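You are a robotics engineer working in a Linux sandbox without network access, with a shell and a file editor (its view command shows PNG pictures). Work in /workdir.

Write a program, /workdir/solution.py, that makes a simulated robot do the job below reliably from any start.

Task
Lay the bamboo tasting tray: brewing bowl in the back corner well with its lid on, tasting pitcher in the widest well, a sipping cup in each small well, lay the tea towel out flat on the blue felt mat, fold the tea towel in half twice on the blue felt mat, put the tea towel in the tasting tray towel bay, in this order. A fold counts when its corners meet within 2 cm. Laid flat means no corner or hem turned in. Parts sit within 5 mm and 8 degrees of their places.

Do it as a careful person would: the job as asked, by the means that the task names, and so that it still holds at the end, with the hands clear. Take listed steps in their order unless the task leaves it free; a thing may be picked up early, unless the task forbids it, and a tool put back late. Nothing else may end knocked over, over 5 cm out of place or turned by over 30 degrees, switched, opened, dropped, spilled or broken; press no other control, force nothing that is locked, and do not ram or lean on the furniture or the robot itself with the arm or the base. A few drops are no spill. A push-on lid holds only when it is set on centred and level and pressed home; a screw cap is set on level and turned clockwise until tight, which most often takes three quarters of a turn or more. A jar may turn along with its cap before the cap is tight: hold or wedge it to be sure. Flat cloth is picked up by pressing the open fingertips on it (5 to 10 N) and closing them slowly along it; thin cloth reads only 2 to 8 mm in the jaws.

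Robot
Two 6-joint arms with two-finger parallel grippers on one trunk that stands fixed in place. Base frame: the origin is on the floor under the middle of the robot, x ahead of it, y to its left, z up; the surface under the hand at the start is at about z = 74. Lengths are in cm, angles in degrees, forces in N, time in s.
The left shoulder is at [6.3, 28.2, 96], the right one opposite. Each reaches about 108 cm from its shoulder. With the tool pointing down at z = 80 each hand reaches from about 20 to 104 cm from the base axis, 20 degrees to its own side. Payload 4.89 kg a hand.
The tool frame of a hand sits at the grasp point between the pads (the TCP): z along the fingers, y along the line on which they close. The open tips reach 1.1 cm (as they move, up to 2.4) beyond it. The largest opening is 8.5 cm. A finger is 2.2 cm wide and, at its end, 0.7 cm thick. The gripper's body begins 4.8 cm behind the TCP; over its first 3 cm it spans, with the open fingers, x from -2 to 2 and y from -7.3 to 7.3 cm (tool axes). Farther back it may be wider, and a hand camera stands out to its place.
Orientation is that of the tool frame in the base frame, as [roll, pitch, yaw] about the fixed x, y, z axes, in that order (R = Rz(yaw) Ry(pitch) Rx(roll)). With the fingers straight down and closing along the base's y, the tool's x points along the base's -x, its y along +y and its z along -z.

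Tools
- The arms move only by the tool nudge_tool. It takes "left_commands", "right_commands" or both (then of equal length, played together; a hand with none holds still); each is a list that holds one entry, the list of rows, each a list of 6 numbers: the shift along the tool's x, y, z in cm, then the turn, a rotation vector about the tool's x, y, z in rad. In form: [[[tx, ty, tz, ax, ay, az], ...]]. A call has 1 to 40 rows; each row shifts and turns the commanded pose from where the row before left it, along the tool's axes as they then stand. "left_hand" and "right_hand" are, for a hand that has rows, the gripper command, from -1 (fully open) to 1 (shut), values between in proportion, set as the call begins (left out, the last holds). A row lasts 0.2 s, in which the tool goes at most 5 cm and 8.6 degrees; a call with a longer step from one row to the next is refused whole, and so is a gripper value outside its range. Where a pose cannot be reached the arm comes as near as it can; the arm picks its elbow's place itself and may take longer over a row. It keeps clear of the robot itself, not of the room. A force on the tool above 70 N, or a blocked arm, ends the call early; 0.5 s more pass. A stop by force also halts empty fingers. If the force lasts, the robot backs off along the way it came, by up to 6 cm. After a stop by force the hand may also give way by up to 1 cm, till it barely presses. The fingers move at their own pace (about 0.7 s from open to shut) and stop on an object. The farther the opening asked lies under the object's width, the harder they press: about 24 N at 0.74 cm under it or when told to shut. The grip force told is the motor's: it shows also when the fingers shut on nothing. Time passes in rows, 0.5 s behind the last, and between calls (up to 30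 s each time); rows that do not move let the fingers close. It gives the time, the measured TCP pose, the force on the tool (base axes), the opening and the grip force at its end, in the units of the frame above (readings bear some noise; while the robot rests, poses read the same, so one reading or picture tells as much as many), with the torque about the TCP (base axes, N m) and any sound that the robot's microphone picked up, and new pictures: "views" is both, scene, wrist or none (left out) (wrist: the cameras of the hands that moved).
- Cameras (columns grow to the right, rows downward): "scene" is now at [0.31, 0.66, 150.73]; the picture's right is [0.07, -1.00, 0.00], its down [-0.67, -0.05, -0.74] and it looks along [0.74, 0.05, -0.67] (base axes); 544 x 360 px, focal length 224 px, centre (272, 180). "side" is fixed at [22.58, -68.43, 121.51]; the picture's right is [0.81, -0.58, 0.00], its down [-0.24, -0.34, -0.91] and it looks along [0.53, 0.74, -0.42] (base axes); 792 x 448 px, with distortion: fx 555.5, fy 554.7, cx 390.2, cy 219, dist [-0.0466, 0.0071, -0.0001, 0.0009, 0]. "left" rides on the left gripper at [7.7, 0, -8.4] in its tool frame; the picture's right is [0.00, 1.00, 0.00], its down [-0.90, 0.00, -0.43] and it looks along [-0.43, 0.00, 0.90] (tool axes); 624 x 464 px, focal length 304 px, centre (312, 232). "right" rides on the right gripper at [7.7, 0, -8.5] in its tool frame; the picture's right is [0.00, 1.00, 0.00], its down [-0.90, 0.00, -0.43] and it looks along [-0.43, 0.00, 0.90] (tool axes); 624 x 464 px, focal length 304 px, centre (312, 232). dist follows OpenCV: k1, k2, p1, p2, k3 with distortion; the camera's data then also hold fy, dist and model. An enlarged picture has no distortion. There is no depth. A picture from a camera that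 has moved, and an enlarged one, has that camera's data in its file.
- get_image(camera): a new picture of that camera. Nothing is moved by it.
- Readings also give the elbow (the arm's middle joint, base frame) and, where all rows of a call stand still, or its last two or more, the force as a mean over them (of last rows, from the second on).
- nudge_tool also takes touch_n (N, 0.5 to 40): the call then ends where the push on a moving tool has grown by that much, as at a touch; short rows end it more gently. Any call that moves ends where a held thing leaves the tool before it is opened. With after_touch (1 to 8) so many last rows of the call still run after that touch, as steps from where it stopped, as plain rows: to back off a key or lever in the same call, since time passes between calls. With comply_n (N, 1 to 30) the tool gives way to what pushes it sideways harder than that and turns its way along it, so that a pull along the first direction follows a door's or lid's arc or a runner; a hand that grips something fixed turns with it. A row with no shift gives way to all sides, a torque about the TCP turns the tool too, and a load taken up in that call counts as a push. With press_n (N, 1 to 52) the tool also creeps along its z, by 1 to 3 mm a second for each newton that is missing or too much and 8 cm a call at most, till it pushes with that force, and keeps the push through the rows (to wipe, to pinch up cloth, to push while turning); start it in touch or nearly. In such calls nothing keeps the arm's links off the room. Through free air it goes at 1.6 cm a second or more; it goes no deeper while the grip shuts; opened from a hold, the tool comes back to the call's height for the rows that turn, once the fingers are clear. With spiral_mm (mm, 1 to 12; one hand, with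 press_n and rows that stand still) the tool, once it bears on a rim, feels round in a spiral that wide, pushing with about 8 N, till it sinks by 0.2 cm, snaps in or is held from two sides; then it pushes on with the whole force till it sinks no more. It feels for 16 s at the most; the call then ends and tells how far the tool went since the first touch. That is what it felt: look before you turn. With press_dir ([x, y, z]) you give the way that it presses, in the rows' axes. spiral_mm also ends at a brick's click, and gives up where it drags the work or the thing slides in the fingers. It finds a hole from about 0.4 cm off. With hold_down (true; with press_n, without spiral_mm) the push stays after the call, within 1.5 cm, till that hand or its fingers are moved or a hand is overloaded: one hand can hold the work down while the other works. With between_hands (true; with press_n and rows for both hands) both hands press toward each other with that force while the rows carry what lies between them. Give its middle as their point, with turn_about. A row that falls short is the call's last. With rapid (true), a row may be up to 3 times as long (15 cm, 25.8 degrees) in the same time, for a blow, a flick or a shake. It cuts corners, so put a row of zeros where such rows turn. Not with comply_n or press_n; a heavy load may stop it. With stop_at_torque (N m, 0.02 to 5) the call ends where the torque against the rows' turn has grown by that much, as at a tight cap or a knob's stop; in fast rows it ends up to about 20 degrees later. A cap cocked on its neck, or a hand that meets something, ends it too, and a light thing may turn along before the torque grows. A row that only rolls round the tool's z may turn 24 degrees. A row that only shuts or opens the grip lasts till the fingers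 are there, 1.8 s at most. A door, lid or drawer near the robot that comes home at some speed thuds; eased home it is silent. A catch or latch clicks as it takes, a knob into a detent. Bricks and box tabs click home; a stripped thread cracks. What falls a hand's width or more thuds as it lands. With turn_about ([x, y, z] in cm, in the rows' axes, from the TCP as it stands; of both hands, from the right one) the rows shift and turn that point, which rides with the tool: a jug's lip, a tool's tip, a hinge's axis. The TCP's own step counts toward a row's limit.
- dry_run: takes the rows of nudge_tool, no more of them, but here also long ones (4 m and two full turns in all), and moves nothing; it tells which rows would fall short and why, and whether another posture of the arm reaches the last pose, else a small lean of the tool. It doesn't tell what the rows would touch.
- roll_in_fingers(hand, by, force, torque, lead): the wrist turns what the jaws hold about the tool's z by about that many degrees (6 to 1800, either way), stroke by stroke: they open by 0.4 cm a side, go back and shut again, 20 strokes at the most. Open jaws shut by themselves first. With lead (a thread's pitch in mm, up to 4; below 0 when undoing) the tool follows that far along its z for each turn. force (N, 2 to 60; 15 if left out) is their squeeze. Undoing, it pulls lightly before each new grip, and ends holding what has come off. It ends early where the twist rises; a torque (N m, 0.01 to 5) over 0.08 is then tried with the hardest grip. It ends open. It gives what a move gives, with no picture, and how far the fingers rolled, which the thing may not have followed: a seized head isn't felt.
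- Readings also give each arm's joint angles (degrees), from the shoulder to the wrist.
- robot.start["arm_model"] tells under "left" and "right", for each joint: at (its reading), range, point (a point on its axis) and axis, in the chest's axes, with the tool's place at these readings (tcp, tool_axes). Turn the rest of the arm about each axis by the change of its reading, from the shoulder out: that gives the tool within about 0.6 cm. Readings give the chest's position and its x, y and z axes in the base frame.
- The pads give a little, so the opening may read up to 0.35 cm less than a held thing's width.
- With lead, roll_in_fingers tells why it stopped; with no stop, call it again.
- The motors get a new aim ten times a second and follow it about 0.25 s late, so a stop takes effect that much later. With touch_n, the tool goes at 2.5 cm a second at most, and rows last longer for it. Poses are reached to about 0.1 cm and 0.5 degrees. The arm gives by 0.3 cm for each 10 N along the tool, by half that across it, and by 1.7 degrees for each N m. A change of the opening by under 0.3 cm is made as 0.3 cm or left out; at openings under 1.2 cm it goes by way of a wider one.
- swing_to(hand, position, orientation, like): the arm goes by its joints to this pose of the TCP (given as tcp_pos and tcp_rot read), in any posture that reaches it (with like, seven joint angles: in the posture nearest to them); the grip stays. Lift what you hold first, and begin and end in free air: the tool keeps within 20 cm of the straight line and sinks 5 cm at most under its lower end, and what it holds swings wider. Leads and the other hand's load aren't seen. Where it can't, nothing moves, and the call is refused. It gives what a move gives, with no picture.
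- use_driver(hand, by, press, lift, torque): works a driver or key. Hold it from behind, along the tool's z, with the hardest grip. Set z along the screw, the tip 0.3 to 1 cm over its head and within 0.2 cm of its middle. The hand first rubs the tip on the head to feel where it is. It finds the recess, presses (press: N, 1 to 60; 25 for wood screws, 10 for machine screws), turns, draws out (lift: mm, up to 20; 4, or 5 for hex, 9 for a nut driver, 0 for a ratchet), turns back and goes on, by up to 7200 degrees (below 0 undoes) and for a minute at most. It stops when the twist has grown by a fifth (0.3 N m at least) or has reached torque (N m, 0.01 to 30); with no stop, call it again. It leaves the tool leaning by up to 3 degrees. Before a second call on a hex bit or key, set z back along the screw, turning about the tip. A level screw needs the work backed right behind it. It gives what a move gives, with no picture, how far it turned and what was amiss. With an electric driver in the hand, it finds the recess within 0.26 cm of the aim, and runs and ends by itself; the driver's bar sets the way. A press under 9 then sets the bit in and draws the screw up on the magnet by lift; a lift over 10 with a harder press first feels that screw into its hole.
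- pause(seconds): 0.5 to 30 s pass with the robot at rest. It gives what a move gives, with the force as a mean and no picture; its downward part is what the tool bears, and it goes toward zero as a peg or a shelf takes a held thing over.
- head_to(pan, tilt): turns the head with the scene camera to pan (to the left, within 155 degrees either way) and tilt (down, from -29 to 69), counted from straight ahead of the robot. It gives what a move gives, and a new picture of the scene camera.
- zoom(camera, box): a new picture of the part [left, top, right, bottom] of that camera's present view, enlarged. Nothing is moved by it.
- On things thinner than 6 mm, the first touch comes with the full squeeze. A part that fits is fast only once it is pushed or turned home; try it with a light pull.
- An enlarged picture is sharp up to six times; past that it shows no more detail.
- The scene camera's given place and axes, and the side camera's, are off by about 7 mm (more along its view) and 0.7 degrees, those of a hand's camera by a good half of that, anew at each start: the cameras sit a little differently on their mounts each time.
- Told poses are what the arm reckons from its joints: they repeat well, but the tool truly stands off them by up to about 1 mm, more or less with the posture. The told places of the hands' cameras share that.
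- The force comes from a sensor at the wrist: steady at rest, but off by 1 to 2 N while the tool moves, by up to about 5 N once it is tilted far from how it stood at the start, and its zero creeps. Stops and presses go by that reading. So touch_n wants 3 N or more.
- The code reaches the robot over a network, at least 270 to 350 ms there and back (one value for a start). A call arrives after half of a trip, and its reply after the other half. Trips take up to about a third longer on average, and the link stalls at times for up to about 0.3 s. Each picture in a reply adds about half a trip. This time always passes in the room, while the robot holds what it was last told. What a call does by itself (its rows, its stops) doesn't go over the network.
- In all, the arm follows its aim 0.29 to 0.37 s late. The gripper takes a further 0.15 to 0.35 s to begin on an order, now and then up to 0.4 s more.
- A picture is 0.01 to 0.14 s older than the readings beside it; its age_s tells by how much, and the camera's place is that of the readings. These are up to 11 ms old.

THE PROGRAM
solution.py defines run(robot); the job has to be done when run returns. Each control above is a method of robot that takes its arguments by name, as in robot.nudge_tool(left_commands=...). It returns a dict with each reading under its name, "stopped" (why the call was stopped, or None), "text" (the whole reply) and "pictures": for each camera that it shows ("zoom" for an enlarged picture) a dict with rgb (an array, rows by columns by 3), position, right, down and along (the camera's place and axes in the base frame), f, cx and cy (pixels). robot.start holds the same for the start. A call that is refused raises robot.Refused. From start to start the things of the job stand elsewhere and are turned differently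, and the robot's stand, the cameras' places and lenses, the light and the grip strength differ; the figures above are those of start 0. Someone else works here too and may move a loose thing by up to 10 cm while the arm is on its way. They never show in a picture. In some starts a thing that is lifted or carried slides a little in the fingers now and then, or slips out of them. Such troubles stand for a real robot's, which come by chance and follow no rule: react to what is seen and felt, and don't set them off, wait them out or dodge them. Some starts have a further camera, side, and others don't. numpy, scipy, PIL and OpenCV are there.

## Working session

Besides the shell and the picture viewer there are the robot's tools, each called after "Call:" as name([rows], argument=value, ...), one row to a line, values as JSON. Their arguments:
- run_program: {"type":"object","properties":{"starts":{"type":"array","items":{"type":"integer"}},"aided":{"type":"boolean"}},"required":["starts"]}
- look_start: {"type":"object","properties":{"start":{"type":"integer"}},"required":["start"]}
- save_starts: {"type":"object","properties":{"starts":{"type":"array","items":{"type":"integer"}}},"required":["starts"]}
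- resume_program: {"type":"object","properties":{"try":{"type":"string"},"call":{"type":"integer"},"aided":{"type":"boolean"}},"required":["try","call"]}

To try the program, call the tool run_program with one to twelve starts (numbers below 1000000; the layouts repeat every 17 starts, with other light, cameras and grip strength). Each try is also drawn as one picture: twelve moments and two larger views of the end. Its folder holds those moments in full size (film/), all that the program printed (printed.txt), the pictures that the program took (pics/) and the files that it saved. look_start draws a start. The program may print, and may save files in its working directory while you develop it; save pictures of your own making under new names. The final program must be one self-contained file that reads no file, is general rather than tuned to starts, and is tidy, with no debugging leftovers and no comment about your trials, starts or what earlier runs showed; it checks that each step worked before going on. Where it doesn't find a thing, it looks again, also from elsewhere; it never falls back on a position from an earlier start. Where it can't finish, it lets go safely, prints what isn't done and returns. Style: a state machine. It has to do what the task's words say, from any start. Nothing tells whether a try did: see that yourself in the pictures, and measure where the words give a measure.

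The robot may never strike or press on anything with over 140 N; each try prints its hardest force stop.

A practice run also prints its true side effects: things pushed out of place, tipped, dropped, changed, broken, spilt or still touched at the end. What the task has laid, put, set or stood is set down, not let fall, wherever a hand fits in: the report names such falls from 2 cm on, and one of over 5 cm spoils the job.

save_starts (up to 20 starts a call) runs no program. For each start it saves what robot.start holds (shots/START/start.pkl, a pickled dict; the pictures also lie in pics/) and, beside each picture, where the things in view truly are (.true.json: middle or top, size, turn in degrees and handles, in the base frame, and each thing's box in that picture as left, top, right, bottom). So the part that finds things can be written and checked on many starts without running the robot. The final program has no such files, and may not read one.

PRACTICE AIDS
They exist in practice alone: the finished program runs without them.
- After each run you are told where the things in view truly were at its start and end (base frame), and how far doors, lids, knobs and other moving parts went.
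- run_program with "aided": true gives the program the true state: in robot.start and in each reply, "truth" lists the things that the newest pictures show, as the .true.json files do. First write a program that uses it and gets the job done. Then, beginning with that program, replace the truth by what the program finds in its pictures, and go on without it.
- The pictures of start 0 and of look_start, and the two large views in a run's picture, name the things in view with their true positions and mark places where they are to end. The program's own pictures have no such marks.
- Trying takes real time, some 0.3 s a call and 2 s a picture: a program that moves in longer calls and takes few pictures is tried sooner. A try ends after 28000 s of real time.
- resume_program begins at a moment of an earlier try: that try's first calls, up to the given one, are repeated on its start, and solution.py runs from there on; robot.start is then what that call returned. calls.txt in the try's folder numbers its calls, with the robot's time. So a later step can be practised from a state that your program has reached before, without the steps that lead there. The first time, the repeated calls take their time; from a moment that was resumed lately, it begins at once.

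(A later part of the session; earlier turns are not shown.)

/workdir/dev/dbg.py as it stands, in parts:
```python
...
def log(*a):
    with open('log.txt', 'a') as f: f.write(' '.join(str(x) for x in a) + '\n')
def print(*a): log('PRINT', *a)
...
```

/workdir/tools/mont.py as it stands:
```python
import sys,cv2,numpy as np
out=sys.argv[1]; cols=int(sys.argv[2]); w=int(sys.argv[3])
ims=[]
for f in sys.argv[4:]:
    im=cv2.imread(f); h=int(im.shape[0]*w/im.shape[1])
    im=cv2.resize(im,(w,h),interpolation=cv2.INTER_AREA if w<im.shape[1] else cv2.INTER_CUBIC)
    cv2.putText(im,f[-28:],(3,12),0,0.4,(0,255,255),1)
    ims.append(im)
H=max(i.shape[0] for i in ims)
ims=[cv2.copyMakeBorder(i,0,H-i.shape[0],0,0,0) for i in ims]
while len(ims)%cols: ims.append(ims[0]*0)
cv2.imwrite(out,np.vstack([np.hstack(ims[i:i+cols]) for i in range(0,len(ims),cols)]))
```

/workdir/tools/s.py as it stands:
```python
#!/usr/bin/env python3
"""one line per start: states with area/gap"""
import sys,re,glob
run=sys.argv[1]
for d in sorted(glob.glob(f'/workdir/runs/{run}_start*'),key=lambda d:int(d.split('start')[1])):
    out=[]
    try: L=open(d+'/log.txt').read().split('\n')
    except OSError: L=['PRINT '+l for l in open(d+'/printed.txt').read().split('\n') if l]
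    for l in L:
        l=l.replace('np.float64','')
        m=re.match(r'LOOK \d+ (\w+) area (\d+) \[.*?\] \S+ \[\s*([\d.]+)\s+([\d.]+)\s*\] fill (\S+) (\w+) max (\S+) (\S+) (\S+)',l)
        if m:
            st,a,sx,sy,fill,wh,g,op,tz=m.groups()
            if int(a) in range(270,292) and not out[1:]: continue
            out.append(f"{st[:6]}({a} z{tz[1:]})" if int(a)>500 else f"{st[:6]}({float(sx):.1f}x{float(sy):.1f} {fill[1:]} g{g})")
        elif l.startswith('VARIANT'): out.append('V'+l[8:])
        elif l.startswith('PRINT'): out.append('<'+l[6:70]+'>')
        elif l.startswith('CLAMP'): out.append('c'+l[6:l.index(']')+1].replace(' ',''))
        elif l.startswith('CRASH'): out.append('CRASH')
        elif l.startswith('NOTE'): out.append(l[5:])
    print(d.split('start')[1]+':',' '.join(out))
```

```bash
cd /workdir; cat dev/dbg.py; python3 tools/s.py 035; python3 tools/mont.py out/m.png 4 400 runs/035_start9/v_*.png
```

```text
# ---- development helpers
import pickle, time, builtins, re
_T0 = time.time()
def log(*a):
    with open('log.txt', 'a') as f: f.write(' '.join(str(x) for x in a) + '\n')
def print(*a): log('PRINT', *a)
np.set_printoptions(precision=2, suppress=True, linewidth=200)
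class Spy:
    def __init__(s, robot):
        s._r = robot; s.start = robot.start; s.Refused = robot.Refused; s.n = 0; s.truth = {}; s.tw = None; s.seen = {}; s._note(robot.start)
    def _note(s, r):
        for t in r.get('truth') or []:
            s.truth[t['name']] = t
            if 'centre' in t and t['name'] != 'tea towel':
                old = s.seen.setdefault(t['name'], [])
                key = [*t['centre'], t.get('tilt', 0) / 10]
                if s.n and old and 'shirt' not in t['name'] and min(np.linalg.norm(np.array(o) - key) for o in old) > 0.25: log('      MOVED', t['name'], t['centre'], t['yaw'], t.get('tilt'))
                old.append(key)
            if t['name'] == 'tea towel':
                if s.tw is None or t['own_corners'] != s.tw['own_corners']: log('      tw', t['own_corners'], t['top_z'], t['lies_open'])
                s.tw = t
    def __getattr__(s, name):
        f = getattr(s._r, name)
        def g(**k):
            r = f(**k); s.n += 1; s.last = r
            if name == 'nudge_tool':
                hs = [h for h in ('left', 'right') if h + '_commands' in k]
                o = {a: b for a, b in k.items() if a in ('press_n', 'touch_n', 'spiral_mm')}
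                log(f"  [{s.n} t={r['time_s']} {time.time()-_T0:.0f}s n={len(k[hs[0]+'_commands'][0])} {o or ''}]", *[f"{h[0]} {r[h+'_tcp_pos']} F{r[h+'_ft_force']} w={r[h+'_grip_width']} g={r[h+'_finger_force']}" for h in hs], (r['stopped'] or '')[:90])
                for l in r['text'].split('\n'):
                    if l.split(':')[0] not in r and not l.startswith('stopped'): log('      >', l[:200])
            elif name == 'dry_run': log(f"  [{s.n} dry]", r['text'][:200])
            elif name != 'get_image': log(f"  [{s.n} {name}]")
            else: log(f"  [{s.n} pic {k['camera']}]")
            s._note(r)
            return r
        return g
def which(robot):
    return int(np.argmin(np.linalg.norm(np.array([[70.15, 30.19, 101.57], [63.51, 34.08, 103.96], [52.51, 30.75, 98.34], [56.02, 32.42, 102.75], [63.52, 26.09, 102.34], [67.89, 40.35, 104.45], [52.42, 29.17, 98.96], [69.75, 31.92, 101.77], [66.79, 31.86, 104.71], [67.82, 31.49, 98.75], [56.86, 23.07, 106.98], [53.35, 32.15, 99.97], [59.67, 20.04, 105.21], [66.89, 32.83, 103.63], [65.36, 34.39, 104.49], [56.09, 25.23, 99.61], [64.35, 37.31, 106.19]]) - robot.start['left_tcp_pos'], axis=1)))
0: V0 rel[29.5 29.3 24.0 z0.4 0.0 top1.5 96] pat[29.5 29.2 24.4 z0.5 0.0 top1.5 96] fold_o(783 z6.0) slide_(28.4x14.5 .96 g1.7) o3.3,3.0 fold_a(27.5x14.9 .97 g2.5) c[0.23,0.29] push_s(14.3x14.8 .97 g1.7) o4.2,3.8 stow_s(12.8x14.8 .90 g1.7) c[0.41,0.41] end(14.0x14.7 .98 g1.7) <Done.>
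1: V20 rel[28.5 29.4 25.5 z0.2 0.0 top1.6 97] pat[29.3 29.4 25.6 z0.0 0.0 top1.4 97] fold_o(784 z5.9) slide_(27.8x14.6 .97 g0.5) o3.5,3.1 fold_a(27.3x14.8 .93 g1.8) c[0.24,0.29] push_s(14.2x14.8 .98 g1.5) o4.0,3.8 stow_s(10.8x14.9 .95 g1.5) c[0.41,0.43] end(13.9x14.5 .97 g1.1) <Done.>
2: V35 rel[28.5 29.1 26.8 z0.1 0.0 top1.3 97] pat[28.5 29.1 26.9 z0.1 0.0 top1.3 97] fold_o(792 z5.8) slide_(28.0x14.6 .98 g0.8) o3.2,3.1 fold_a(26.8x14.8 .97 g1.0) c[0.23,0.23] push_s(14.3x14.7 .99 g0.7) o3.7,3.7 stow_s(11.7x14.9 .95 g0.9) c[0.35,0.39] end(13.9x14.3 .96 g0.8) <Done.>
3: V0 rel[29.0 29.3 25.9 z0.4 0.0 top0.9 98] pat[29.1 29.2 26.2 z0.3 0.0 top0.9 98] fold_o(796 z5.4) slide_(28.2x14.6 .98 g0.8) o3.4,2.9 fold_a(27.6x14.8 .95 g1.2) c[0.24,0.24] push_s(14.2x14.8 .98 g1.3) o4.4,3.8 stow_s(12.4x14.9 .92 g1.4) c[0.36,0.39] end(14.1x14.5 .98 g1.4) <Done.>
4: V20 rel[28.6 29.3 25.0 z0.0 0.0 top1.6 96] pat[29.1 29.3 25.3 z0.4 0.0 top1.3 97] fold_o(785 z5.8) slide_(27.8x14.7 .97 g0.7) o3.3,3.2 fold_a(27.4x14.8 .95 g1.7) c[0.25,0.28] push_s(14.3x14.8 .98 g1.0) o4.2,4.2 stow_s(10.8x14.9 .95 g1.2) c[0.37,0.43] end(14.4x14.5 .97 g0.9) <Done.>
5: V35 rel[27.5 28.9 26.3 z0.1 0.0 top1.1 97] pat[27.4 28.9 26.4 z0.0 0.0 top0.8 98] fold_o(791 z5.3) slide_(27.9x14.8 .98 g1.1) o3.3,3.0 fold_a(27.4x14.8 .95 g1.9) c[0.24,0.24] push_s(14.4x14.9 .98 g1.3) o4.1,3.8 stow_s(11.1x14.8 .94 g1.4) c[0.35,0.4] end(14.0x14.7 .98 g1.3) <Done.>
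6: V0 rel[28.9 29.4 25.3 z0.1 0.0 top1.4 97] pat[28.8 29.3 25.5 z0.1 0.0 top1.0 97] fold_o(781 z5.5) slide_(28.0x14.8 .96 g0.9) o3.2,3.2 fold_a(27.4x14.8 .95 g1.0) c[0.24,0.24] push_s(14.3x14.8 .98 g1.2) o4.1,3.9 stow_s(12.7x14.9 .91 g1.3) c[0.36,0.41] end(14.0x14.4 .98 g1.7) <Done.>
7: V20 rel[29.0 29.2 25.8 z0.2 0.0 top0.9 98] pat[29.1 29.1 26.0 z0.2 0.0 top0.7 98] fold_o(795 z5.2) slide_(28.1x14.7 .98 g0.8) o3.3,3.0 fold_a(27.5x14.7 .96 g1.0) c[0.29,0.29] push_s(14.4x14.6 .97 g1.2) o4.0,3.9 stow_s(12.6x14.9 .95 g1.3) c[0.41,0.41] end(14.1x14.4 .96 g1.4) <Done.>
8: V35 rel[28.1 28.9 25.6 z0.1 0.0 top1.3 96] pat[28.7 28.8 25.9 z0.0 0.0 top1.2 97] fold_o(787 z5.7) slide_(27.9x14.8 .97 g0.6) o3.2,3.1 fold_a(27.5x14.8 .95 g1.8) c[0.25,0.29] push_s(14.3x14.8 .98 g1.0) o3.8,3.9 stow_s(11.2x14.9 .95 g1.2) c[0.4,0.43] end(13.8x14.6 .99 g0.7) <Done.>
9: V0 rel[29.5 29.0 24.2 z0.9 0.0 top2.6 91] pat[29.5 29.0 24.7 z0.9 0.1 top2.5 91] spread(717 z7.0) rel[28.2 29.5 26.6 z2.0 0.0 top2.0 97] pat[28.4 29.5 27.1 z0.9 0.0 top1.1 98] fold_o(788 z5.6) slide_(30.1x13.5 .97 g1.0) o3.0,3.3 fold_a(27.9x13.8 .96 g1.0) c[0.23,0.23] push_s(15.3x14.1 .98 g0.9) o3.5,3.9 push_s(12.6x14.2 .94 g1.3) o4.0,4.4 stow_s(10.8x14.1 .95 g1.2) <stow_square: the fingers did not catch all layers> o4.3,4.4 stow_s(10.7x14.4 .93 g2.0) <stow_square: the fingers did not catch all layers> spread(11.7x14.3 .86 g4.5) rel[1.7 1.6 4.3 z1.6 0.1 top3.8 20] pat[1.6 1.8 4.5 z1.0 0.2 top3.2 21] spread(13.4x13.6 .85 g4.5) <Not done: lay the towel out flat on the mat; fold the towel in h>
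10: V20 rel[29.1 29.5 26.3 z0.2 0.0 top0.9 99] pat[29.2 29.5 26.3 z0.2 0.0 top0.8 99] fold_o(799 z5.3) slide_(28.2x14.8 .97 g0.8) o3.5,3.3 fold_a(27.4x14.7 .95 g1.0) c[0.25,0.25] push_s(14.3x14.8 .98 g1.1) o3.9,3.6 stow_s(12.8x15.0 .95 g1.2) c[0.36,0.4] end(14.1x14.4 .96 g1.8) <Done.>
11: V35 rel[28.1 29.0 26.7 z0.0 0.0 top1.3 98] pat[28.4 29.0 26.6 z0.0 0.0 top1.3 98] fold_o(795 z5.8) slide_(28.0x14.7 .98 g0.7) o3.5,3.3 fold_a(27.2x14.8 .95 g1.2) c[0.23,0.27] push_s(14.2x14.8 .99 g0.8) o3.7,3.7 stow_s(12.6x14.9 .94 g0.9) c[0.39,0.43] end(13.7x14.8 .97 g1.0) <Done.>
```

View /workdir/out/m.png

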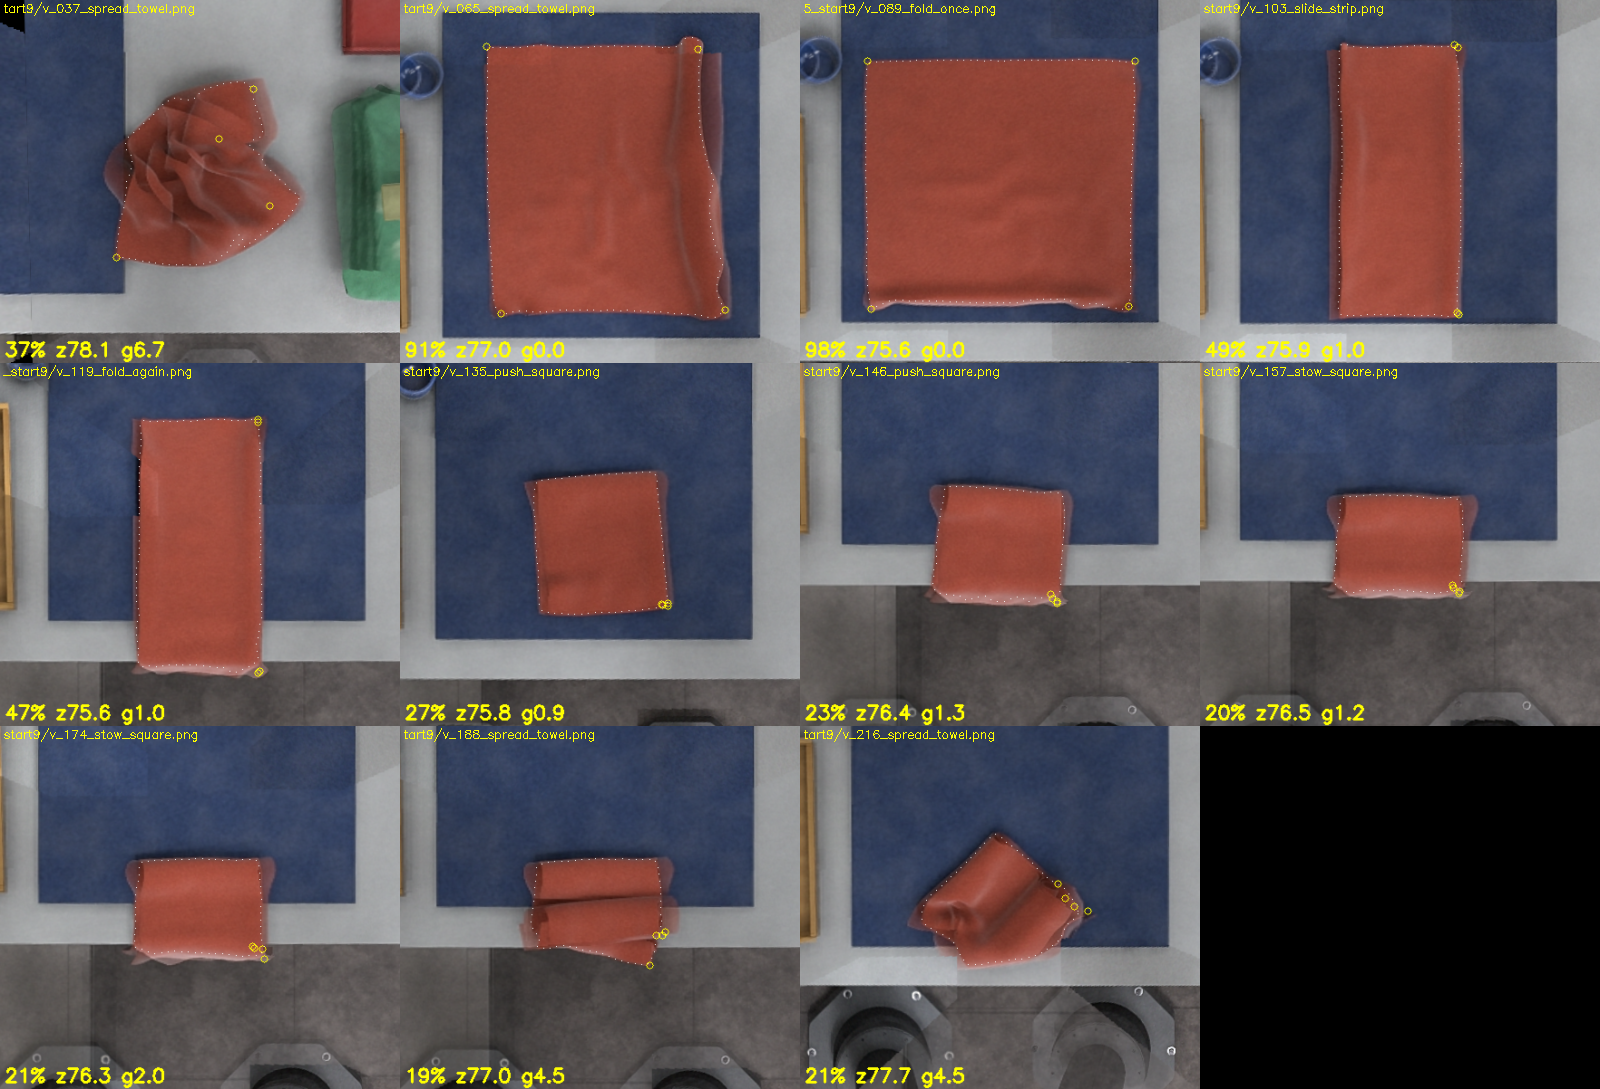

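```bash
cd /workdir && awk '/LOOK 135/,/LOOK 188/' runs/035_start9/log.txt | sed -E 's/array//g; s/np.float64//g; s/  +/ /g' | cut -c1-250
```

```text
LOOK 135 push_square area 212 [73.45 -6.08] 4.4 [15.32 14.09] fill 0.98 True max 0.9 0.27 75.8 {'01': 0.4, '02': 0.7, '03': 0.9, '12': 0.6, '13': 0.8, '23': 0.2} [[66.9, -13.7, 75.0], [66.6, -13.7, 74.8], [66.7, -13.1, 74.6], [66.8, -13.0, 74.5]]
 [136 t=285.4 755s n=6 ] l [82.45, -1.56, 81.85] F[-0.6, 0.8, 0.8] w=0.0 g=25.1 r [83.02, -10.92, 81.8] F[0.8, -0.3, -0.8] w=0.0 g=25.2 
 [137 t=286.9 758s n=3 ] l [82.49, -1.49, 77.79] F[-0.9, 0.5, 1.0] w=0.0 g=25.2 r [83.14, -11.01, 77.85] F[1.0, 0.2, -0.8] w=0.0 g=25.1 
 [138 t=288.4 761s n=3 {'touch_n': 3}] l [82.51, -1.5, 76.9] F[-0.5, 0.6, 0.5] w=0.0 g=24.7 r [82.92, -11.03, 76.89] F[0.9, 0.1, -0.7] w=0.0 g=25.2 
 [139 t=294.5 786s n=26 ] l [67.92, -1.25, 76.9] F[-0.3, 0.3, 0.4] w=0.0 g=25.4 r [67.93, -10.79, 77.01] F[1.6, 0.2, -0.7] w=0.0 g=25.2 
 tw [[56.3, -11.7, 71.2], [56.5, -11.8, 70.8], [56.9, -11.2, 70.8], [57.3, -11.0, 70.7]] 76.8 0.23
 [140 t=296.9 794s n=7 ] l [69.96, -1.31, 83.81] F[-0.7, 0.7, 0.0] w=0.0 g=25.5 r [69.88, -10.92, 83.88] F[0.9, 0.0, -1.3] w=0.0 g=25.2 
 tw [[56.4, -11.8, 71.2], [56.6, -11.8, 70.8], [56.9, -11.3, 70.7], [57.4, -11.1, 70.7]] 76.4 0.23
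 [141 t=299.2 797s n=7 ] l [58.52, 4.79, 103.45] F[0.3, 0.1, -0.2] w=8.51 g=0.0 r [58.36, -17.18, 103.37] F[-0.8, 0.7, -0.6] w=8.51 g=0.0 
 [142 pic left]
 [143 pic right]
 [144 t=302.4 802s n=5 ] l [41.5, 6.02, 98.6] F[-0.6, 0.2, 0.8] w=8.51 g=0.1 r [41.48, -16.07, 98.46] F[0.2, 0.4, -0.4] w=8.51 g=0.0 
 [145 pic left]
 [146 pic right]
OVER [3.45 3.91] top [1.5 1.86] far [4.42 4.93] true [(2.1, -2.8, -12), (1.9, -3.2, -12), (1.6, -3.3, -11), (1.1, -3.3, -11)]
NOTE o3.5,3.9
LOOK 146 push_square area 167 [62.83 -5.48] -4.1 [12.56 14.15] fill 0.94 True max 1.3 0.23 76.4 {'01': 0.4, '02': 0.9, '03': 1.3, '12': 0.6, '13': 1.1, '23': 0.5} [[56.4, -11.8, 71.2], [56.6, -11.8, 70.8], [56.9, -11.3, 70.7], [57.4, -11.1, 70.7]]
 [147 t=306.0 809s n=8 ] l [70.97, -0.54, 81.79] F[-0.9, 0.6, 0.9] w=0.0 g=25.3 r [70.42, -10.23, 81.84] F[0.5, 0.0, -0.6] w=0.0 g=25.1 
 [148 t=307.5 811s n=3 ] l [71.07, -0.59, 77.75] F[-0.8, 0.4, 1.0] w=0.0 g=24.5 r [70.33, -10.13, 77.77] F[0.5, 0.1, -0.8] w=0.0 g=24.7 
 [149 t=309.1 814s n=3 {'touch_n': 3}] l [71.03, -0.57, 76.9] F[-0.7, 0.6, 0.6] w=0.0 g=24.7 r [70.33, -10.12, 76.95] F[0.7, 0.0, -0.4] w=0.0 g=25.4 
 [150 t=311.4 823s n=7 ] l [67.01, -0.57, 76.96] F[-0.2, 0.4, 0.1] w=0.0 g=25.0 r [66.85, -10.2, 76.85] F[1.4, -0.1, -0.8] w=0.0 g=24.6 
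 tw [[57.1, -12.2, 70.0], [57.3, -12.3, 69.7], [57.6, -11.7, 69.6], [57.9, -11.5, 69.7]] 76.7 0.2
 [151 t=313.7 832s n=7 ] l [69.03, -0.69, 83.85] F[-1.1, 0.6, 0.4] w=0.0 g=24.6 r [68.9, -10.19, 83.85] F[0.6, 0.1, -1.2] w=0.0 g=25.1 
 tw [[57.0, -12.2, 70.0], [57.2, -12.3, 69.7], [57.6, -11.6, 69.6], [57.9, -11.5, 69.7]] 76.5 0.2
 [152 t=316.1 835s n=7 ] l [58.47, 5.49, 103.35] F[0.1, -0.2, 0.1] w=8.51 g=0.1 r [58.47, -16.49, 103.42] F[-0.7, 0.9, -0.8] w=8.51 g=0.1 
 [153 pic left]
 [154 pic right]
 [155 t=319.3 840s n=5 ] l [41.53, 5.63, 98.56] F[-0.2, 0.3, 0.4] w=8.51 g=0.1 r [41.49, -16.36, 98.58] F[0.7, 0.4, -0.6] w=8.51 g=0.1 
 [156 pic left]
 [157 pic right]
OVER [4. 4.38] top [1.38 1.44] far [5.96 5.93] true [(1.5, -4.0, -12), (1.3, -4.3, -12), (0.9, -4.4, -12), (0.6, -4.3, -12)]
NOTE o4.0,4.4
LOOK 157 stow_square area 146 [62.5 -5.58] -0.4 [10.84 14.13] fill 0.95 True max 1.2 0.2 76.5 {'01': 0.4, '02': 0.9, '03': 1.2, '12': 0.8, '13': 1.1, '23': 0.3} [[57.0, -12.2, 70.0], [57.2, -12.3, 69.7], [57.6, -11.6, 69.6], [57.9, -11.5, 69.7]]
 [158 t=322.3 845s n=5 ] l [55.74, -0.27, 87.31] F[-1.1, 0.5, 0.7] w=7.13 g=0.1 r [55.76, -10.45, 87.33] F[1.0, 0.0, -0.5] w=7.13 g=0.0 
 [159 dry] every row is in reach
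 [160 t=325.1 848s n=8 ] l [54.24, -0.29, 73.19] F[-1.0, 1.2, 2.2] w=7.13 g=0.1 r [54.19, -10.51, 73.16] F[0.9, -0.3, -1.4] w=7.13 g=0.1 
 [161 t=329.5 861s n=10 {'touch_n': 8}] l [57.43, -0.21, 78.73] F[-0.6, 0.4, 1.6] w=7.13 g=0.1 r [57.42, -10.54, 78.68] F[1.1, -0.4, -1.1] w=7.13 g=0.0 
 tw [[56.7, -12.3, 75.3], [57.9, -12.3, 75.0], [58.3, -11.6, 75.0], [57.5, -10.8, 71.8]] 77.9 0.22
 [162 t=331.8 871s n=2 ] l [57.43, -0.21, 78.73] F[-0.6, 0.2, 1.6] w=0.23 g=31.0 r [57.42, -10.54, 78.67] F[1.3, -0.3, -0.9] w=0.44 g=30.9 
 tw [[57.4, -11.8, 78.8], [59.5, -12.1, 78.0], [60.2, -11.7, 77.9], [57.3, -8.6, 70.9]] 79.3 0.18
 [163 t=334.1 879s n=2 ] l [57.43, -0.22, 78.73] F[-0.8, 0.2, 1.4] w=7.13 g=0.0 r [57.42, -10.55, 78.67] F[1.1, -0.3, -0.9] w=7.13 g=0.0 
 tw [[56.4, -12.0, 75.3], [57.9, -12.2, 75.0], [58.9, -11.8, 74.4], [57.3, -10.2, 70.0]] 77.6 0.21
 [164 t=337.7 891s n=13 ] l [52.03, -0.2, 87.76] F[-0.8, 1.0, 1.1] w=7.13 g=0.1 r [52.02, -10.51, 87.73] F[0.9, -0.7, -1.1] w=7.13 g=0.0 
 tw [[56.8, -12.9, 70.4], [57.9, -12.7, 70.2], [58.0, -11.8, 70.2], [58.2, -11.6, 69.7]] 76.3 0.21
PRINT stow_square: the fingers did not catch all layers
 [165 t=338.8 892s n=1 ] l [52.04, -0.19, 88.94] F[-0.6, 0.9, 1.5] w=7.13 g=0.2 
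 [166 t=340.3 894s n=1 ] l [52.04, -0.19, 88.96] F[-0.7, 1.0, 1.3] w=8.51 g=0.1 
 [167 t=341.4 895s n=1 ] r [52.04, -10.5, 89.03] F[0.7, -0.8, -0.7] w=7.13 g=0.0 
 [168 t=342.9 896s n=1 ] r [52.03, -10.5, 89.01] F[0.8, -0.6, -0.7] w=8.51 g=0.0 
 [169 t=346.3 899s n=12 ] l [60.51, 5.32, 103.44] F[0.2, 0.1, -0.4] w=8.51 g=0.2 r [60.48, -16.65, 103.37] F[-0.8, 0.8, -0.6] w=8.51 g=0.1 
 [170 pic left]
 [171 pic right]
 [172 t=350.5 905s n=6 ] l [41.57, 5.37, 98.46] F[-0.5, 0.1, 0.3] w=8.51 g=0.2 r [41.58, -16.68, 98.53] F[0.0, 0.3, -0.5] w=8.51 g=0.0 
 [173 pic left]
 [174 pic right]
OVER [4.31 4.43] top [1.17 1.4 ] far [6.12 5.79] true [(1.7, -3.6, -13), (0.6, -3.8, -13), (0.5, -3.8, -12), (0.3, -4.3, -12)]
NOTE o4.3,4.4
LOOK 174 stow_square area 144 [62.51 -5.81] -0.5 [10.74 14.4 ] fill 0.93 True max 2.0 0.21 76.3 {'01': 1.1, '02': 1.6, '03': 2.0, '12': 0.9, '13': 1.2, '23': 0.6} [[56.8, -12.9, 70.4], [57.9, -12.7, 70.2], [58.0, -11.8, 70.2], [58.2, -11.6, 69.7]]
 [175 t=354.3 909s n=5 ] l [55.84, -0.44, 87.35] F[-0.8, 0.5, 0.3] w=7.13 g=0.2 r [55.76, -10.76, 87.4] F[1.1, 0.0, -0.9] w=7.2 g=0.1 
 [176 dry] every row is in reach
 [177 t=357.2 912s n=8 ] l [54.21, -0.48, 73.2] F[-0.5, 0.3, 1.6] w=7.13 g=0.0 r [54.13, -10.79, 73.13] F[1.5, -0.6, -0.3] w=7.2 g=0.0 
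 [178 t=361.7 924s n=10 {'touch_n': 8}] l [57.43, -0.52, 78.79] F[-0.7, 1.0, 1.2] w=7.13 g=0.0 r [57.5, -10.77, 78.72] F[0.9, -0.8, -1.2] w=7.2 g=0.2 
 tw [[56.2, -12.8, 75.4], [57.7, -12.6, 75.1], [58.0, -11.8, 75.1], [58.3, -11.5, 74.9]] 77.7 0.22
 [179 t=364.0 934s n=2 ] l [57.43, -0.52, 78.78] F[-0.6, 0.9, 1.5] w=0.12 g=30.8 r [57.5, -10.77, 78.71] F[1.1, -0.6, -1.1] w=0.0 g=25.1 
 tw [[60.1, -13.1, 76.4], [59.4, -12.8, 75.4], [59.0, -12.0, 75.0], [56.6, -11.5, 74.7]] 78.1 0.18
 [180 t=366.1 943s n=2 ] l [57.43, -0.52, 78.78] F[-0.7, 1.1, 1.2] w=7.13 g=0.1 r [57.49, -10.67, 78.71] F[1.1, -0.6, -1.0] w=7.15 g=0.1 
 tw [[60.1, -13.2, 76.3], [59.7, -12.9, 75.0], [59.7, -12.3, 74.7], [56.6, -11.6, 73.4]] 77.0 0.19
 [181 t=369.8 950s n=13 ] l [52.03, -0.45, 87.72] F[-0.4, 0.8, 1.5] w=7.13 g=0.2 r [52.15, -10.77, 87.71] F[1.3, -0.9, -1.2] w=7.15 g=0.0 
 tw [[60.1, -13.2, 76.2], [59.7, -12.9, 75.0], [59.7, -12.2, 74.7], [56.4, -11.5, 74.4]] 77.0 0.19
PRINT stow_square: the fingers did not catch all layers
 [182 t=370.9 951s n=1 ] l [52.03, -0.47, 89.01] F[-0.9, 0.9, 1.2] w=7.13 g=0.1 
 [183 t=372.4 953s n=1 ] l [52.03, -0.47, 89.02] F[-1.2, 1.1, 1.4] w=8.51 g=0.2 
 [184 t=373.5 954s n=1 ] r [52.17, -10.76, 89.11] F[1.0, -0.9, -1.0] w=7.15 g=0.1 
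 [185 t=375.2 956s n=1 ] r [52.17, -10.76, 89.1] F[0.9, -1.0, -0.9] w=8.51 g=0.0 
 [186 t=378.6 959s n=12 ] l [60.48, 5.16, 103.43] F[0.2, -0.3, 0.1] w=8.51 g=0.0 r [60.56, -16.8, 103.25] F[-0.7, 0.3, -0.8] w=8.51 g=0.0 
 [187 pic left]
 [188 pic right]
LOOK 188 spread_towel area 144 [62.93 -5.82] -6.0 [11.73 14.32] fill 0.86 True max 4.5 0.19 77.0 {'01': 1.3, '02': 1.8, '03': 4.5, '12': 0.8, '13': 3.6, '23': 3.4} [[60.1, -13.2, 76.2], [59.7, -12.9, 75.0], [59.7, -12.2, 74.7], [56.4, -11.5, 74.4]]
```

```bash
cd /workdir && python3 tools/mont.py out/m.png 6 300 $(for s in 0 1 2 3 4 5 6 7 8 10 11; do ls runs/035_start$s/v_*stow_square.png | head -1; done) && python3 tools/mont.py out/m2.png 6 300 $(for s in 0 1 2 3 4 5 6 7 8 10 11; do ls runs/035_start$s/v_*end.png | head -1; done)
```

```text
(no output)
```

View /workdir/out/m.png

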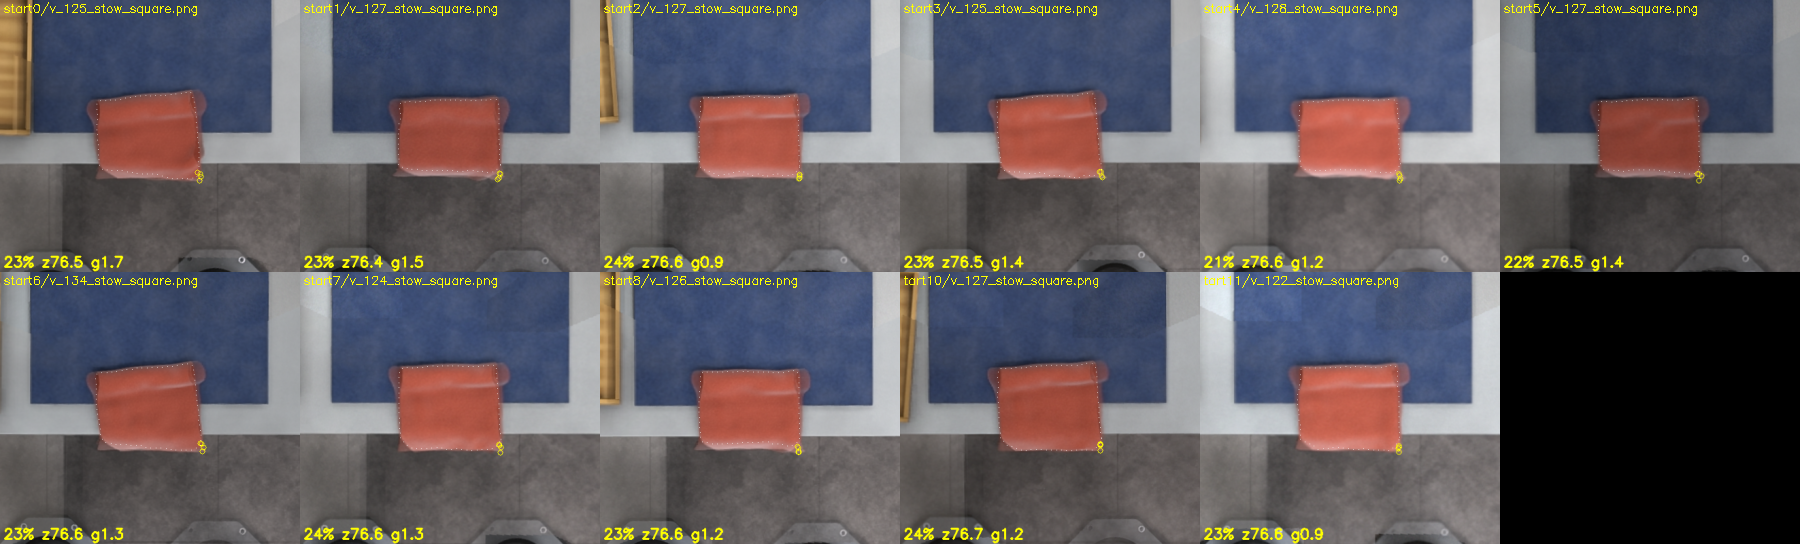

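View /workdir/out/m2.png

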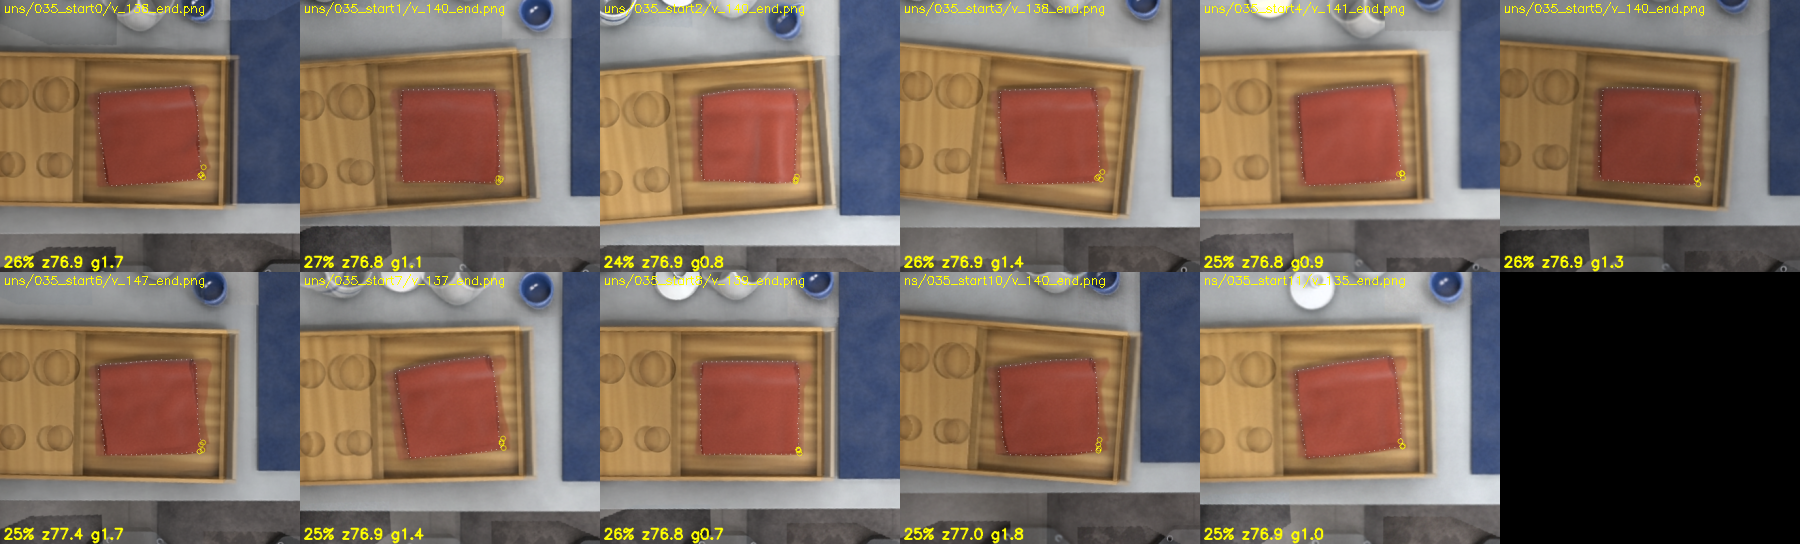

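```bash
cd /workdir && cat > out/t14.py <<'EOF'
import re,sys,glob,numpy as np
np.set_printoptions(precision=1,suppress=True,linewidth=220)
for d in sorted(glob.glob(f'runs/{sys.argv[1]}_start*'),key=lambda d:int(d.split('start')[1])):
    print('==',d)
    for l in open(d+'/log.txt'):
        l=l.replace('np.float64','')
        if l.startswith('OVER'): print('   ',l.strip()[:150])
        m=re.match(r'LOOK \d+ (push_square|stow_square|end|slide_strip) .*(\[\[.*\]\])',l)
        if m:
            O=np.array(eval(m.group(2))); print(m.group(1)[:5],(O-O[3]).tolist().__repr__()[:0],' '.join(str(o) for o in O-O[3])[:-12])
EOF
python3 out/t14.py 035
```

```text
== runs/035_start0
slide  [-1.4  0.4 -0.8] [26.3  0.5 -0.8] [26.8  0.1 -0.6
    OVER [3.34 3.  ] top [2.07 2.1 ] far [2.42 2.82] true [(1.7, -2.0, -13), (1.4, 0.5, -13)]
push_  [-1.5  0.4 -0.8] [-0.2  0.  -0.7] [-0.6  0.5 -0.8
    OVER [4.16 3.76] top [1.2  2.38] far [4.94 3.79] true [(2.7, -1.6, -12), (1.7, -0.5, -12), (1.5, -0.6, -12), (2.1, 0.0, -13)]
stow_  [-0.6  0.2 -1.6] [ 0.4  0.1 -0.5] [ 0.6  0.5 -0.6
end  [-1.5  0.1 -0.8] [-1.1  0.3 -0.9] [-1.2  0.5 -1. 
== runs/035_start1
slide  [-0.5  0.  -0.2] [27.1  0.3 -0.2] [27.4 -0.1  0. 
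    OVER [3.52 3.07] top [1.04 2.52] far [2.75 2.94] true [(2.0, -2.1, -13), (2.5, -0.4, -12)]
push_  [-0.7 -0.1 -0.5] [ 0.7 -0.5 -0.4] [ 0.5 -0.3 -0.5
    OVER [3.95 3.79] top [0.93 1.36] far [5.08 4.68] true [(2.2, -3.2, -12), (1.6, -1.8, -13), (1.5, -2.1, -13), (2.4, -2.5, -12)]
stow_  [ 0.2 -0.2 -0.7] [ 0.8 -0.4  0.7] [ 0.9 -0.3  0.4
end  [-0.6  0.  -0.2] [-0.1 -0.4 -0.5] [-0.3 -0.3 -1. 
== runs/035_start2
slide  [-0.4  0.3 -0.2] [27.2  0.8 -0.2] [27.4  0.1  0. 
    OVER [3.24 3.12] top [1.28 1.76] far [2.96 2.99] true [(1.8, -2.1, -13), (2.1, -1.1, -13)]
push_  [-0.6  0.2 -0.2] [ 0.   0.  -0.3] [-0.1  0.  -0.5
    OVER [3.71 3.75] top [1.92 1.96] far [4.6  4.46] true [(2.4, -2.0, -12), (2.0, -1.5, -12), (1.8, -1.7, -12), (2.3, -1.1, -12)]
stow_  [-0.1  0.1 -0.9] [ 0.3  0.  -0.4] [ 0.5  0.  -0.6
end  [-0.7  0.2 -0.2] [-0.4  0.2 -0.3] [-0.5  0.1 -0.5
== runs/035_start3
slide  [-0.7  0.1 -0.4] [26.9  0.5 -0.4] [27.3  0.1 -0.2
    OVER [3.43 2.95] top [1.49 2.11] far [2.58 2.72] true [(1.6, -2.1, -13), (1.7, -0.9, -12)]
push_  [-1.1  0.2 -0.7] [ 0.2  0.2 -0.5] [ 0.   0.5 -0.7
    OVER [4.36 3.79] top [1.52 2.31] far [4.84 4.  ] true [(2.3, -1.9, -13), (1.5, -0.8, -13), (1.5, -1.0, -12), (2.1, -0.5, -13)]
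stow_  [-0.2 -0.1 -1.4] [ 0.6  0.1 -0.3] [ 0.6  0.3 -0.5
end  [-1.1  0.2 -0.6] [-0.7  0.6 -0.7] [-0.9  0.8 -0.8
== runs/035_start4
slide  [-0.5  0.2 -0.1] [27.2  0.8 -0.1] [27.3  0.1  0. 
    OVER [3.32 3.16] top [1.71 2.33] far [2.79 2.76] true [(1.7, -2.1, -13), (2.1, -0.5, -13)]
push_  [-0.6  0.  -0.5] [ 0.4  0.  -0.5] [ 0.3  0.2 -0.6
    OVER [4.16 4.18] top [1.28 1.63] far [5.3 4.9] true [(2.4, -3.1, -12), (1.9, -2.0, -12), (1.7, -2.1, -12), (2.7, -2.3, -12)]
stow_  [ 0.3 -0.1 -0.8] [0.8 0.  0.3] [1.  0.1 0.2
end  [-0.7 -0.1 -0.4] [ 0.   0.1 -0.5] [-0.1  0.5 -0.6
== runs/035_start5
slide  [-0.7 -0.5 -0.7] [27.  -0.3 -0.7] [27.2 -0.7 -0.5
    OVER [3.3  3.05] top [1.21 2.04] far [2.57 2.83] true [(1.5, -2.3, -12), (2.0, -0.7, -12)]
push_  [-0.8 -0.3 -1. ] [ 0.3 -0.1 -0.9] [ 0.   0.3 -1. 
    OVER [4.14 3.79] top [1.12 1.59] far [5.15 4.57] true [(1.8, -3.1, -12), (1.5, -1.9, -12), (1.5, -2.1, -12), (2.5, -1.9, -12)]
stow_  [ 0.7 -0.4 -1.2] [1. 0. 0.] [ 1.   0.2 -0.2
end  [-0.8 -0.2 -1. ] [ 0.  0. -1.] [-0.1  0.  -1.1
== runs/035_start6
slide  [-0.7  0.5 -0.4] [27.   0.7 -0.4] [27.3  0.3 -0.2
    OVER [3.19 3.2 ] top [1.76 1.88] far [2.64 2.41] true [(2.0, -1.3, -13), (1.7, -0.4, -13)]
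push_  [-1.   0.3 -0.6] [ 0.2  0.2 -0.5] [-0.1  0.5 -0.6
    OVER [4.12 3.94] top [1.6  2.44] far [4.94 3.99] true [(2.6, -1.2, -13), (1.5, -0.5, -13), (1.4, -0.9, -13), (2.0, -0.1, -14)]
stow_  [-0.6  0.2 -1.1] [ 0.5  0.3 -0.4] [ 0.6  0.5 -0.8
end  [-1.1  0.1 -0.4] [-0.3  0.3 -0.5] [-1.3  0.5 -0.9
== runs/035_start7
slide  [-0.7  0.3  0.1] [26.9  0.5 -0.3] [27.2  0.2 -0.1
    OVER [3.26 3.05] top [1.76 2.12] far [2.58 2.78] true [(2.1, -1.6, -13), (1.6, -0.7, -13)]
push_  [-1.2  0.2 -0.2] [-0.1  0.1 -0.4] [-0.3  0.3 -0.7
    OVER [3.99 3.86] top [2.32 2.45] far [4.59 4.15] true [(2.9, -1.4, -13), (1.8, -0.7, -13), (1.7, -0.9, -13), (2.1, -0.4, -13)]
stow_  [-0.8  0.1 -1. ] [ 0.3  0.2 -0.3] [ 0.4  0.3 -0.5
end  [-1.4 -0.1 -0.3] [-0.5  0.2 -0.5] [-0.7  0.2 -1. 
== runs/035_start8
slide  [-0.6  0.  -0.2] [27.   0.3 -0.2] [27.3 -0.1  0. 
    OVER [3.23 3.13] top [1.64 2.37] far [2.68 2.8 ] true [(1.8, -2.1, -13), (2.2, -0.4, -12)]
push_  [-0.9  0.  -0.4] [ 0.1 -0.1 -0.5] [ 0.   0.  -0.6
    OVER [3.81 3.89] top [1.24 1.57] far [4.84 4.49] true [(2.4, -2.8, -12), (1.8, -1.8, -12), (1.6, -1.9, -12), (2.4, -1.7, -12)]
stow_  [ 0.  -0.1 -1.1] [ 0.6  0.  -0.1] [ 0.8  0.1 -0.2
end  [-0.6 -0.2 -0.3] [-0.1  0.  -0.4] [-0.2 -0.1 -0.6
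== runs/035_start9
slide  [-29.5  -0.1  -0.8] [-29.3   0.1  -0.9] [ 0.3  0.4 -0.9
    OVER [3.   3.29] top [0.62 1.24] far [3.29 3.14] true [(1.4, -2.5, -11), (1.2, -2.4, -11)]
push_  [ 0.1 -0.7  0.5] [-0.2 -0.7  0.3] [-0.1 -0.1  0.1
    OVER [3.45 3.91] top [1.5  1.86] far [4.42 4.93] true [(2.1, -2.8, -12), (1.9, -3.2, -12), (1.6, -3.3, -11), (1.1, -3.3, -11)]
push_  [-1.  -0.7  0.5] [-0.8 -0.7  0.1] [-0.5 -0.2  0. 
    OVER [4.   4.38] top [1.38 1.44] far [5.96 5.93] true [(1.5, -4.0, -12), (1.3, -4.3, -12), (0.9, -4.4, -12), (0.6, -4.3, -12)]
stow_  [-0.9 -0.7  0.3] [-0.7 -0.8  0. ] [-0.3 -0.1 -0.1
    OVER [4.31 4.43] top [1.17 1.4 ] far [6.12 5.79] true [(1.7, -3.6, -13), (0.6, -3.8, -13), (0.5, -3.8, -12), (0.3, -4.3, -12)]
stow_  [-1.4 -1.3  0.7] [-0.3 -1.1  0.5] [-0.2 -0.2  0.5
== runs/035_start10
slide  [-0.7  0.2 -0.1] [26.8  0.3 -0.1] [27.5  0.   0.1
    OVER [3.48 3.26] top [1.39 2.3 ] far [2.98 2.94] true [(2.0, -2.1, -13), (1.9, -1.1, -13)]
push_  [-1.1  0.1 -0.3] [-0.2  0.  -0.3] [-0.5  0.  -0.5
    OVER [3.89 3.59] top [2.49 2.44] far [4.51 3.85] true [(2.6, -1.0, -13), (1.7, -0.5, -13), (1.6, -0.8, -13), (1.8, -0.1, -13)]
stow_  [-0.8  0.  -0.9] [ 0.1  0.  -0.4] [ 0.2  0.  -0.7
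end  [-1.3  0.1 -0.2] [-0.7  0.2 -0.4] [-1.6  0.2 -0.9
== runs/035_start11
slide  [-0.5  0.2  0.1] [27.2  0.9 -0.1] [27.3  0.2  0. 
    OVER [3.46 3.32] top [1.2  2.35] far [3.17 3.02] true [(2.0, -2.0, -13), (2.3, -0.9, -12)]
push_  [-0.8 -0.1 -0.2] [-0.2 -0.2 -0.5] [-0.1 -0.1 -0.6
    OVER [3.71 3.68] top [2.32 2.54] far [4.44 4.26] true [(2.8, -1.1, -12), (2.1, -0.9, -12), (1.9, -1.0, -12), (2.3, -0.5, -12)]
stow_  [-0.5 -0.1 -0.6] [ 0.2 -0.1 -0.4] [ 0.4 -0.1 -0.5
end  [-0.8 -0.3 -0.1] [-0.7 -0.4 -0.4] [-0.7 -0.4 -0.6
```

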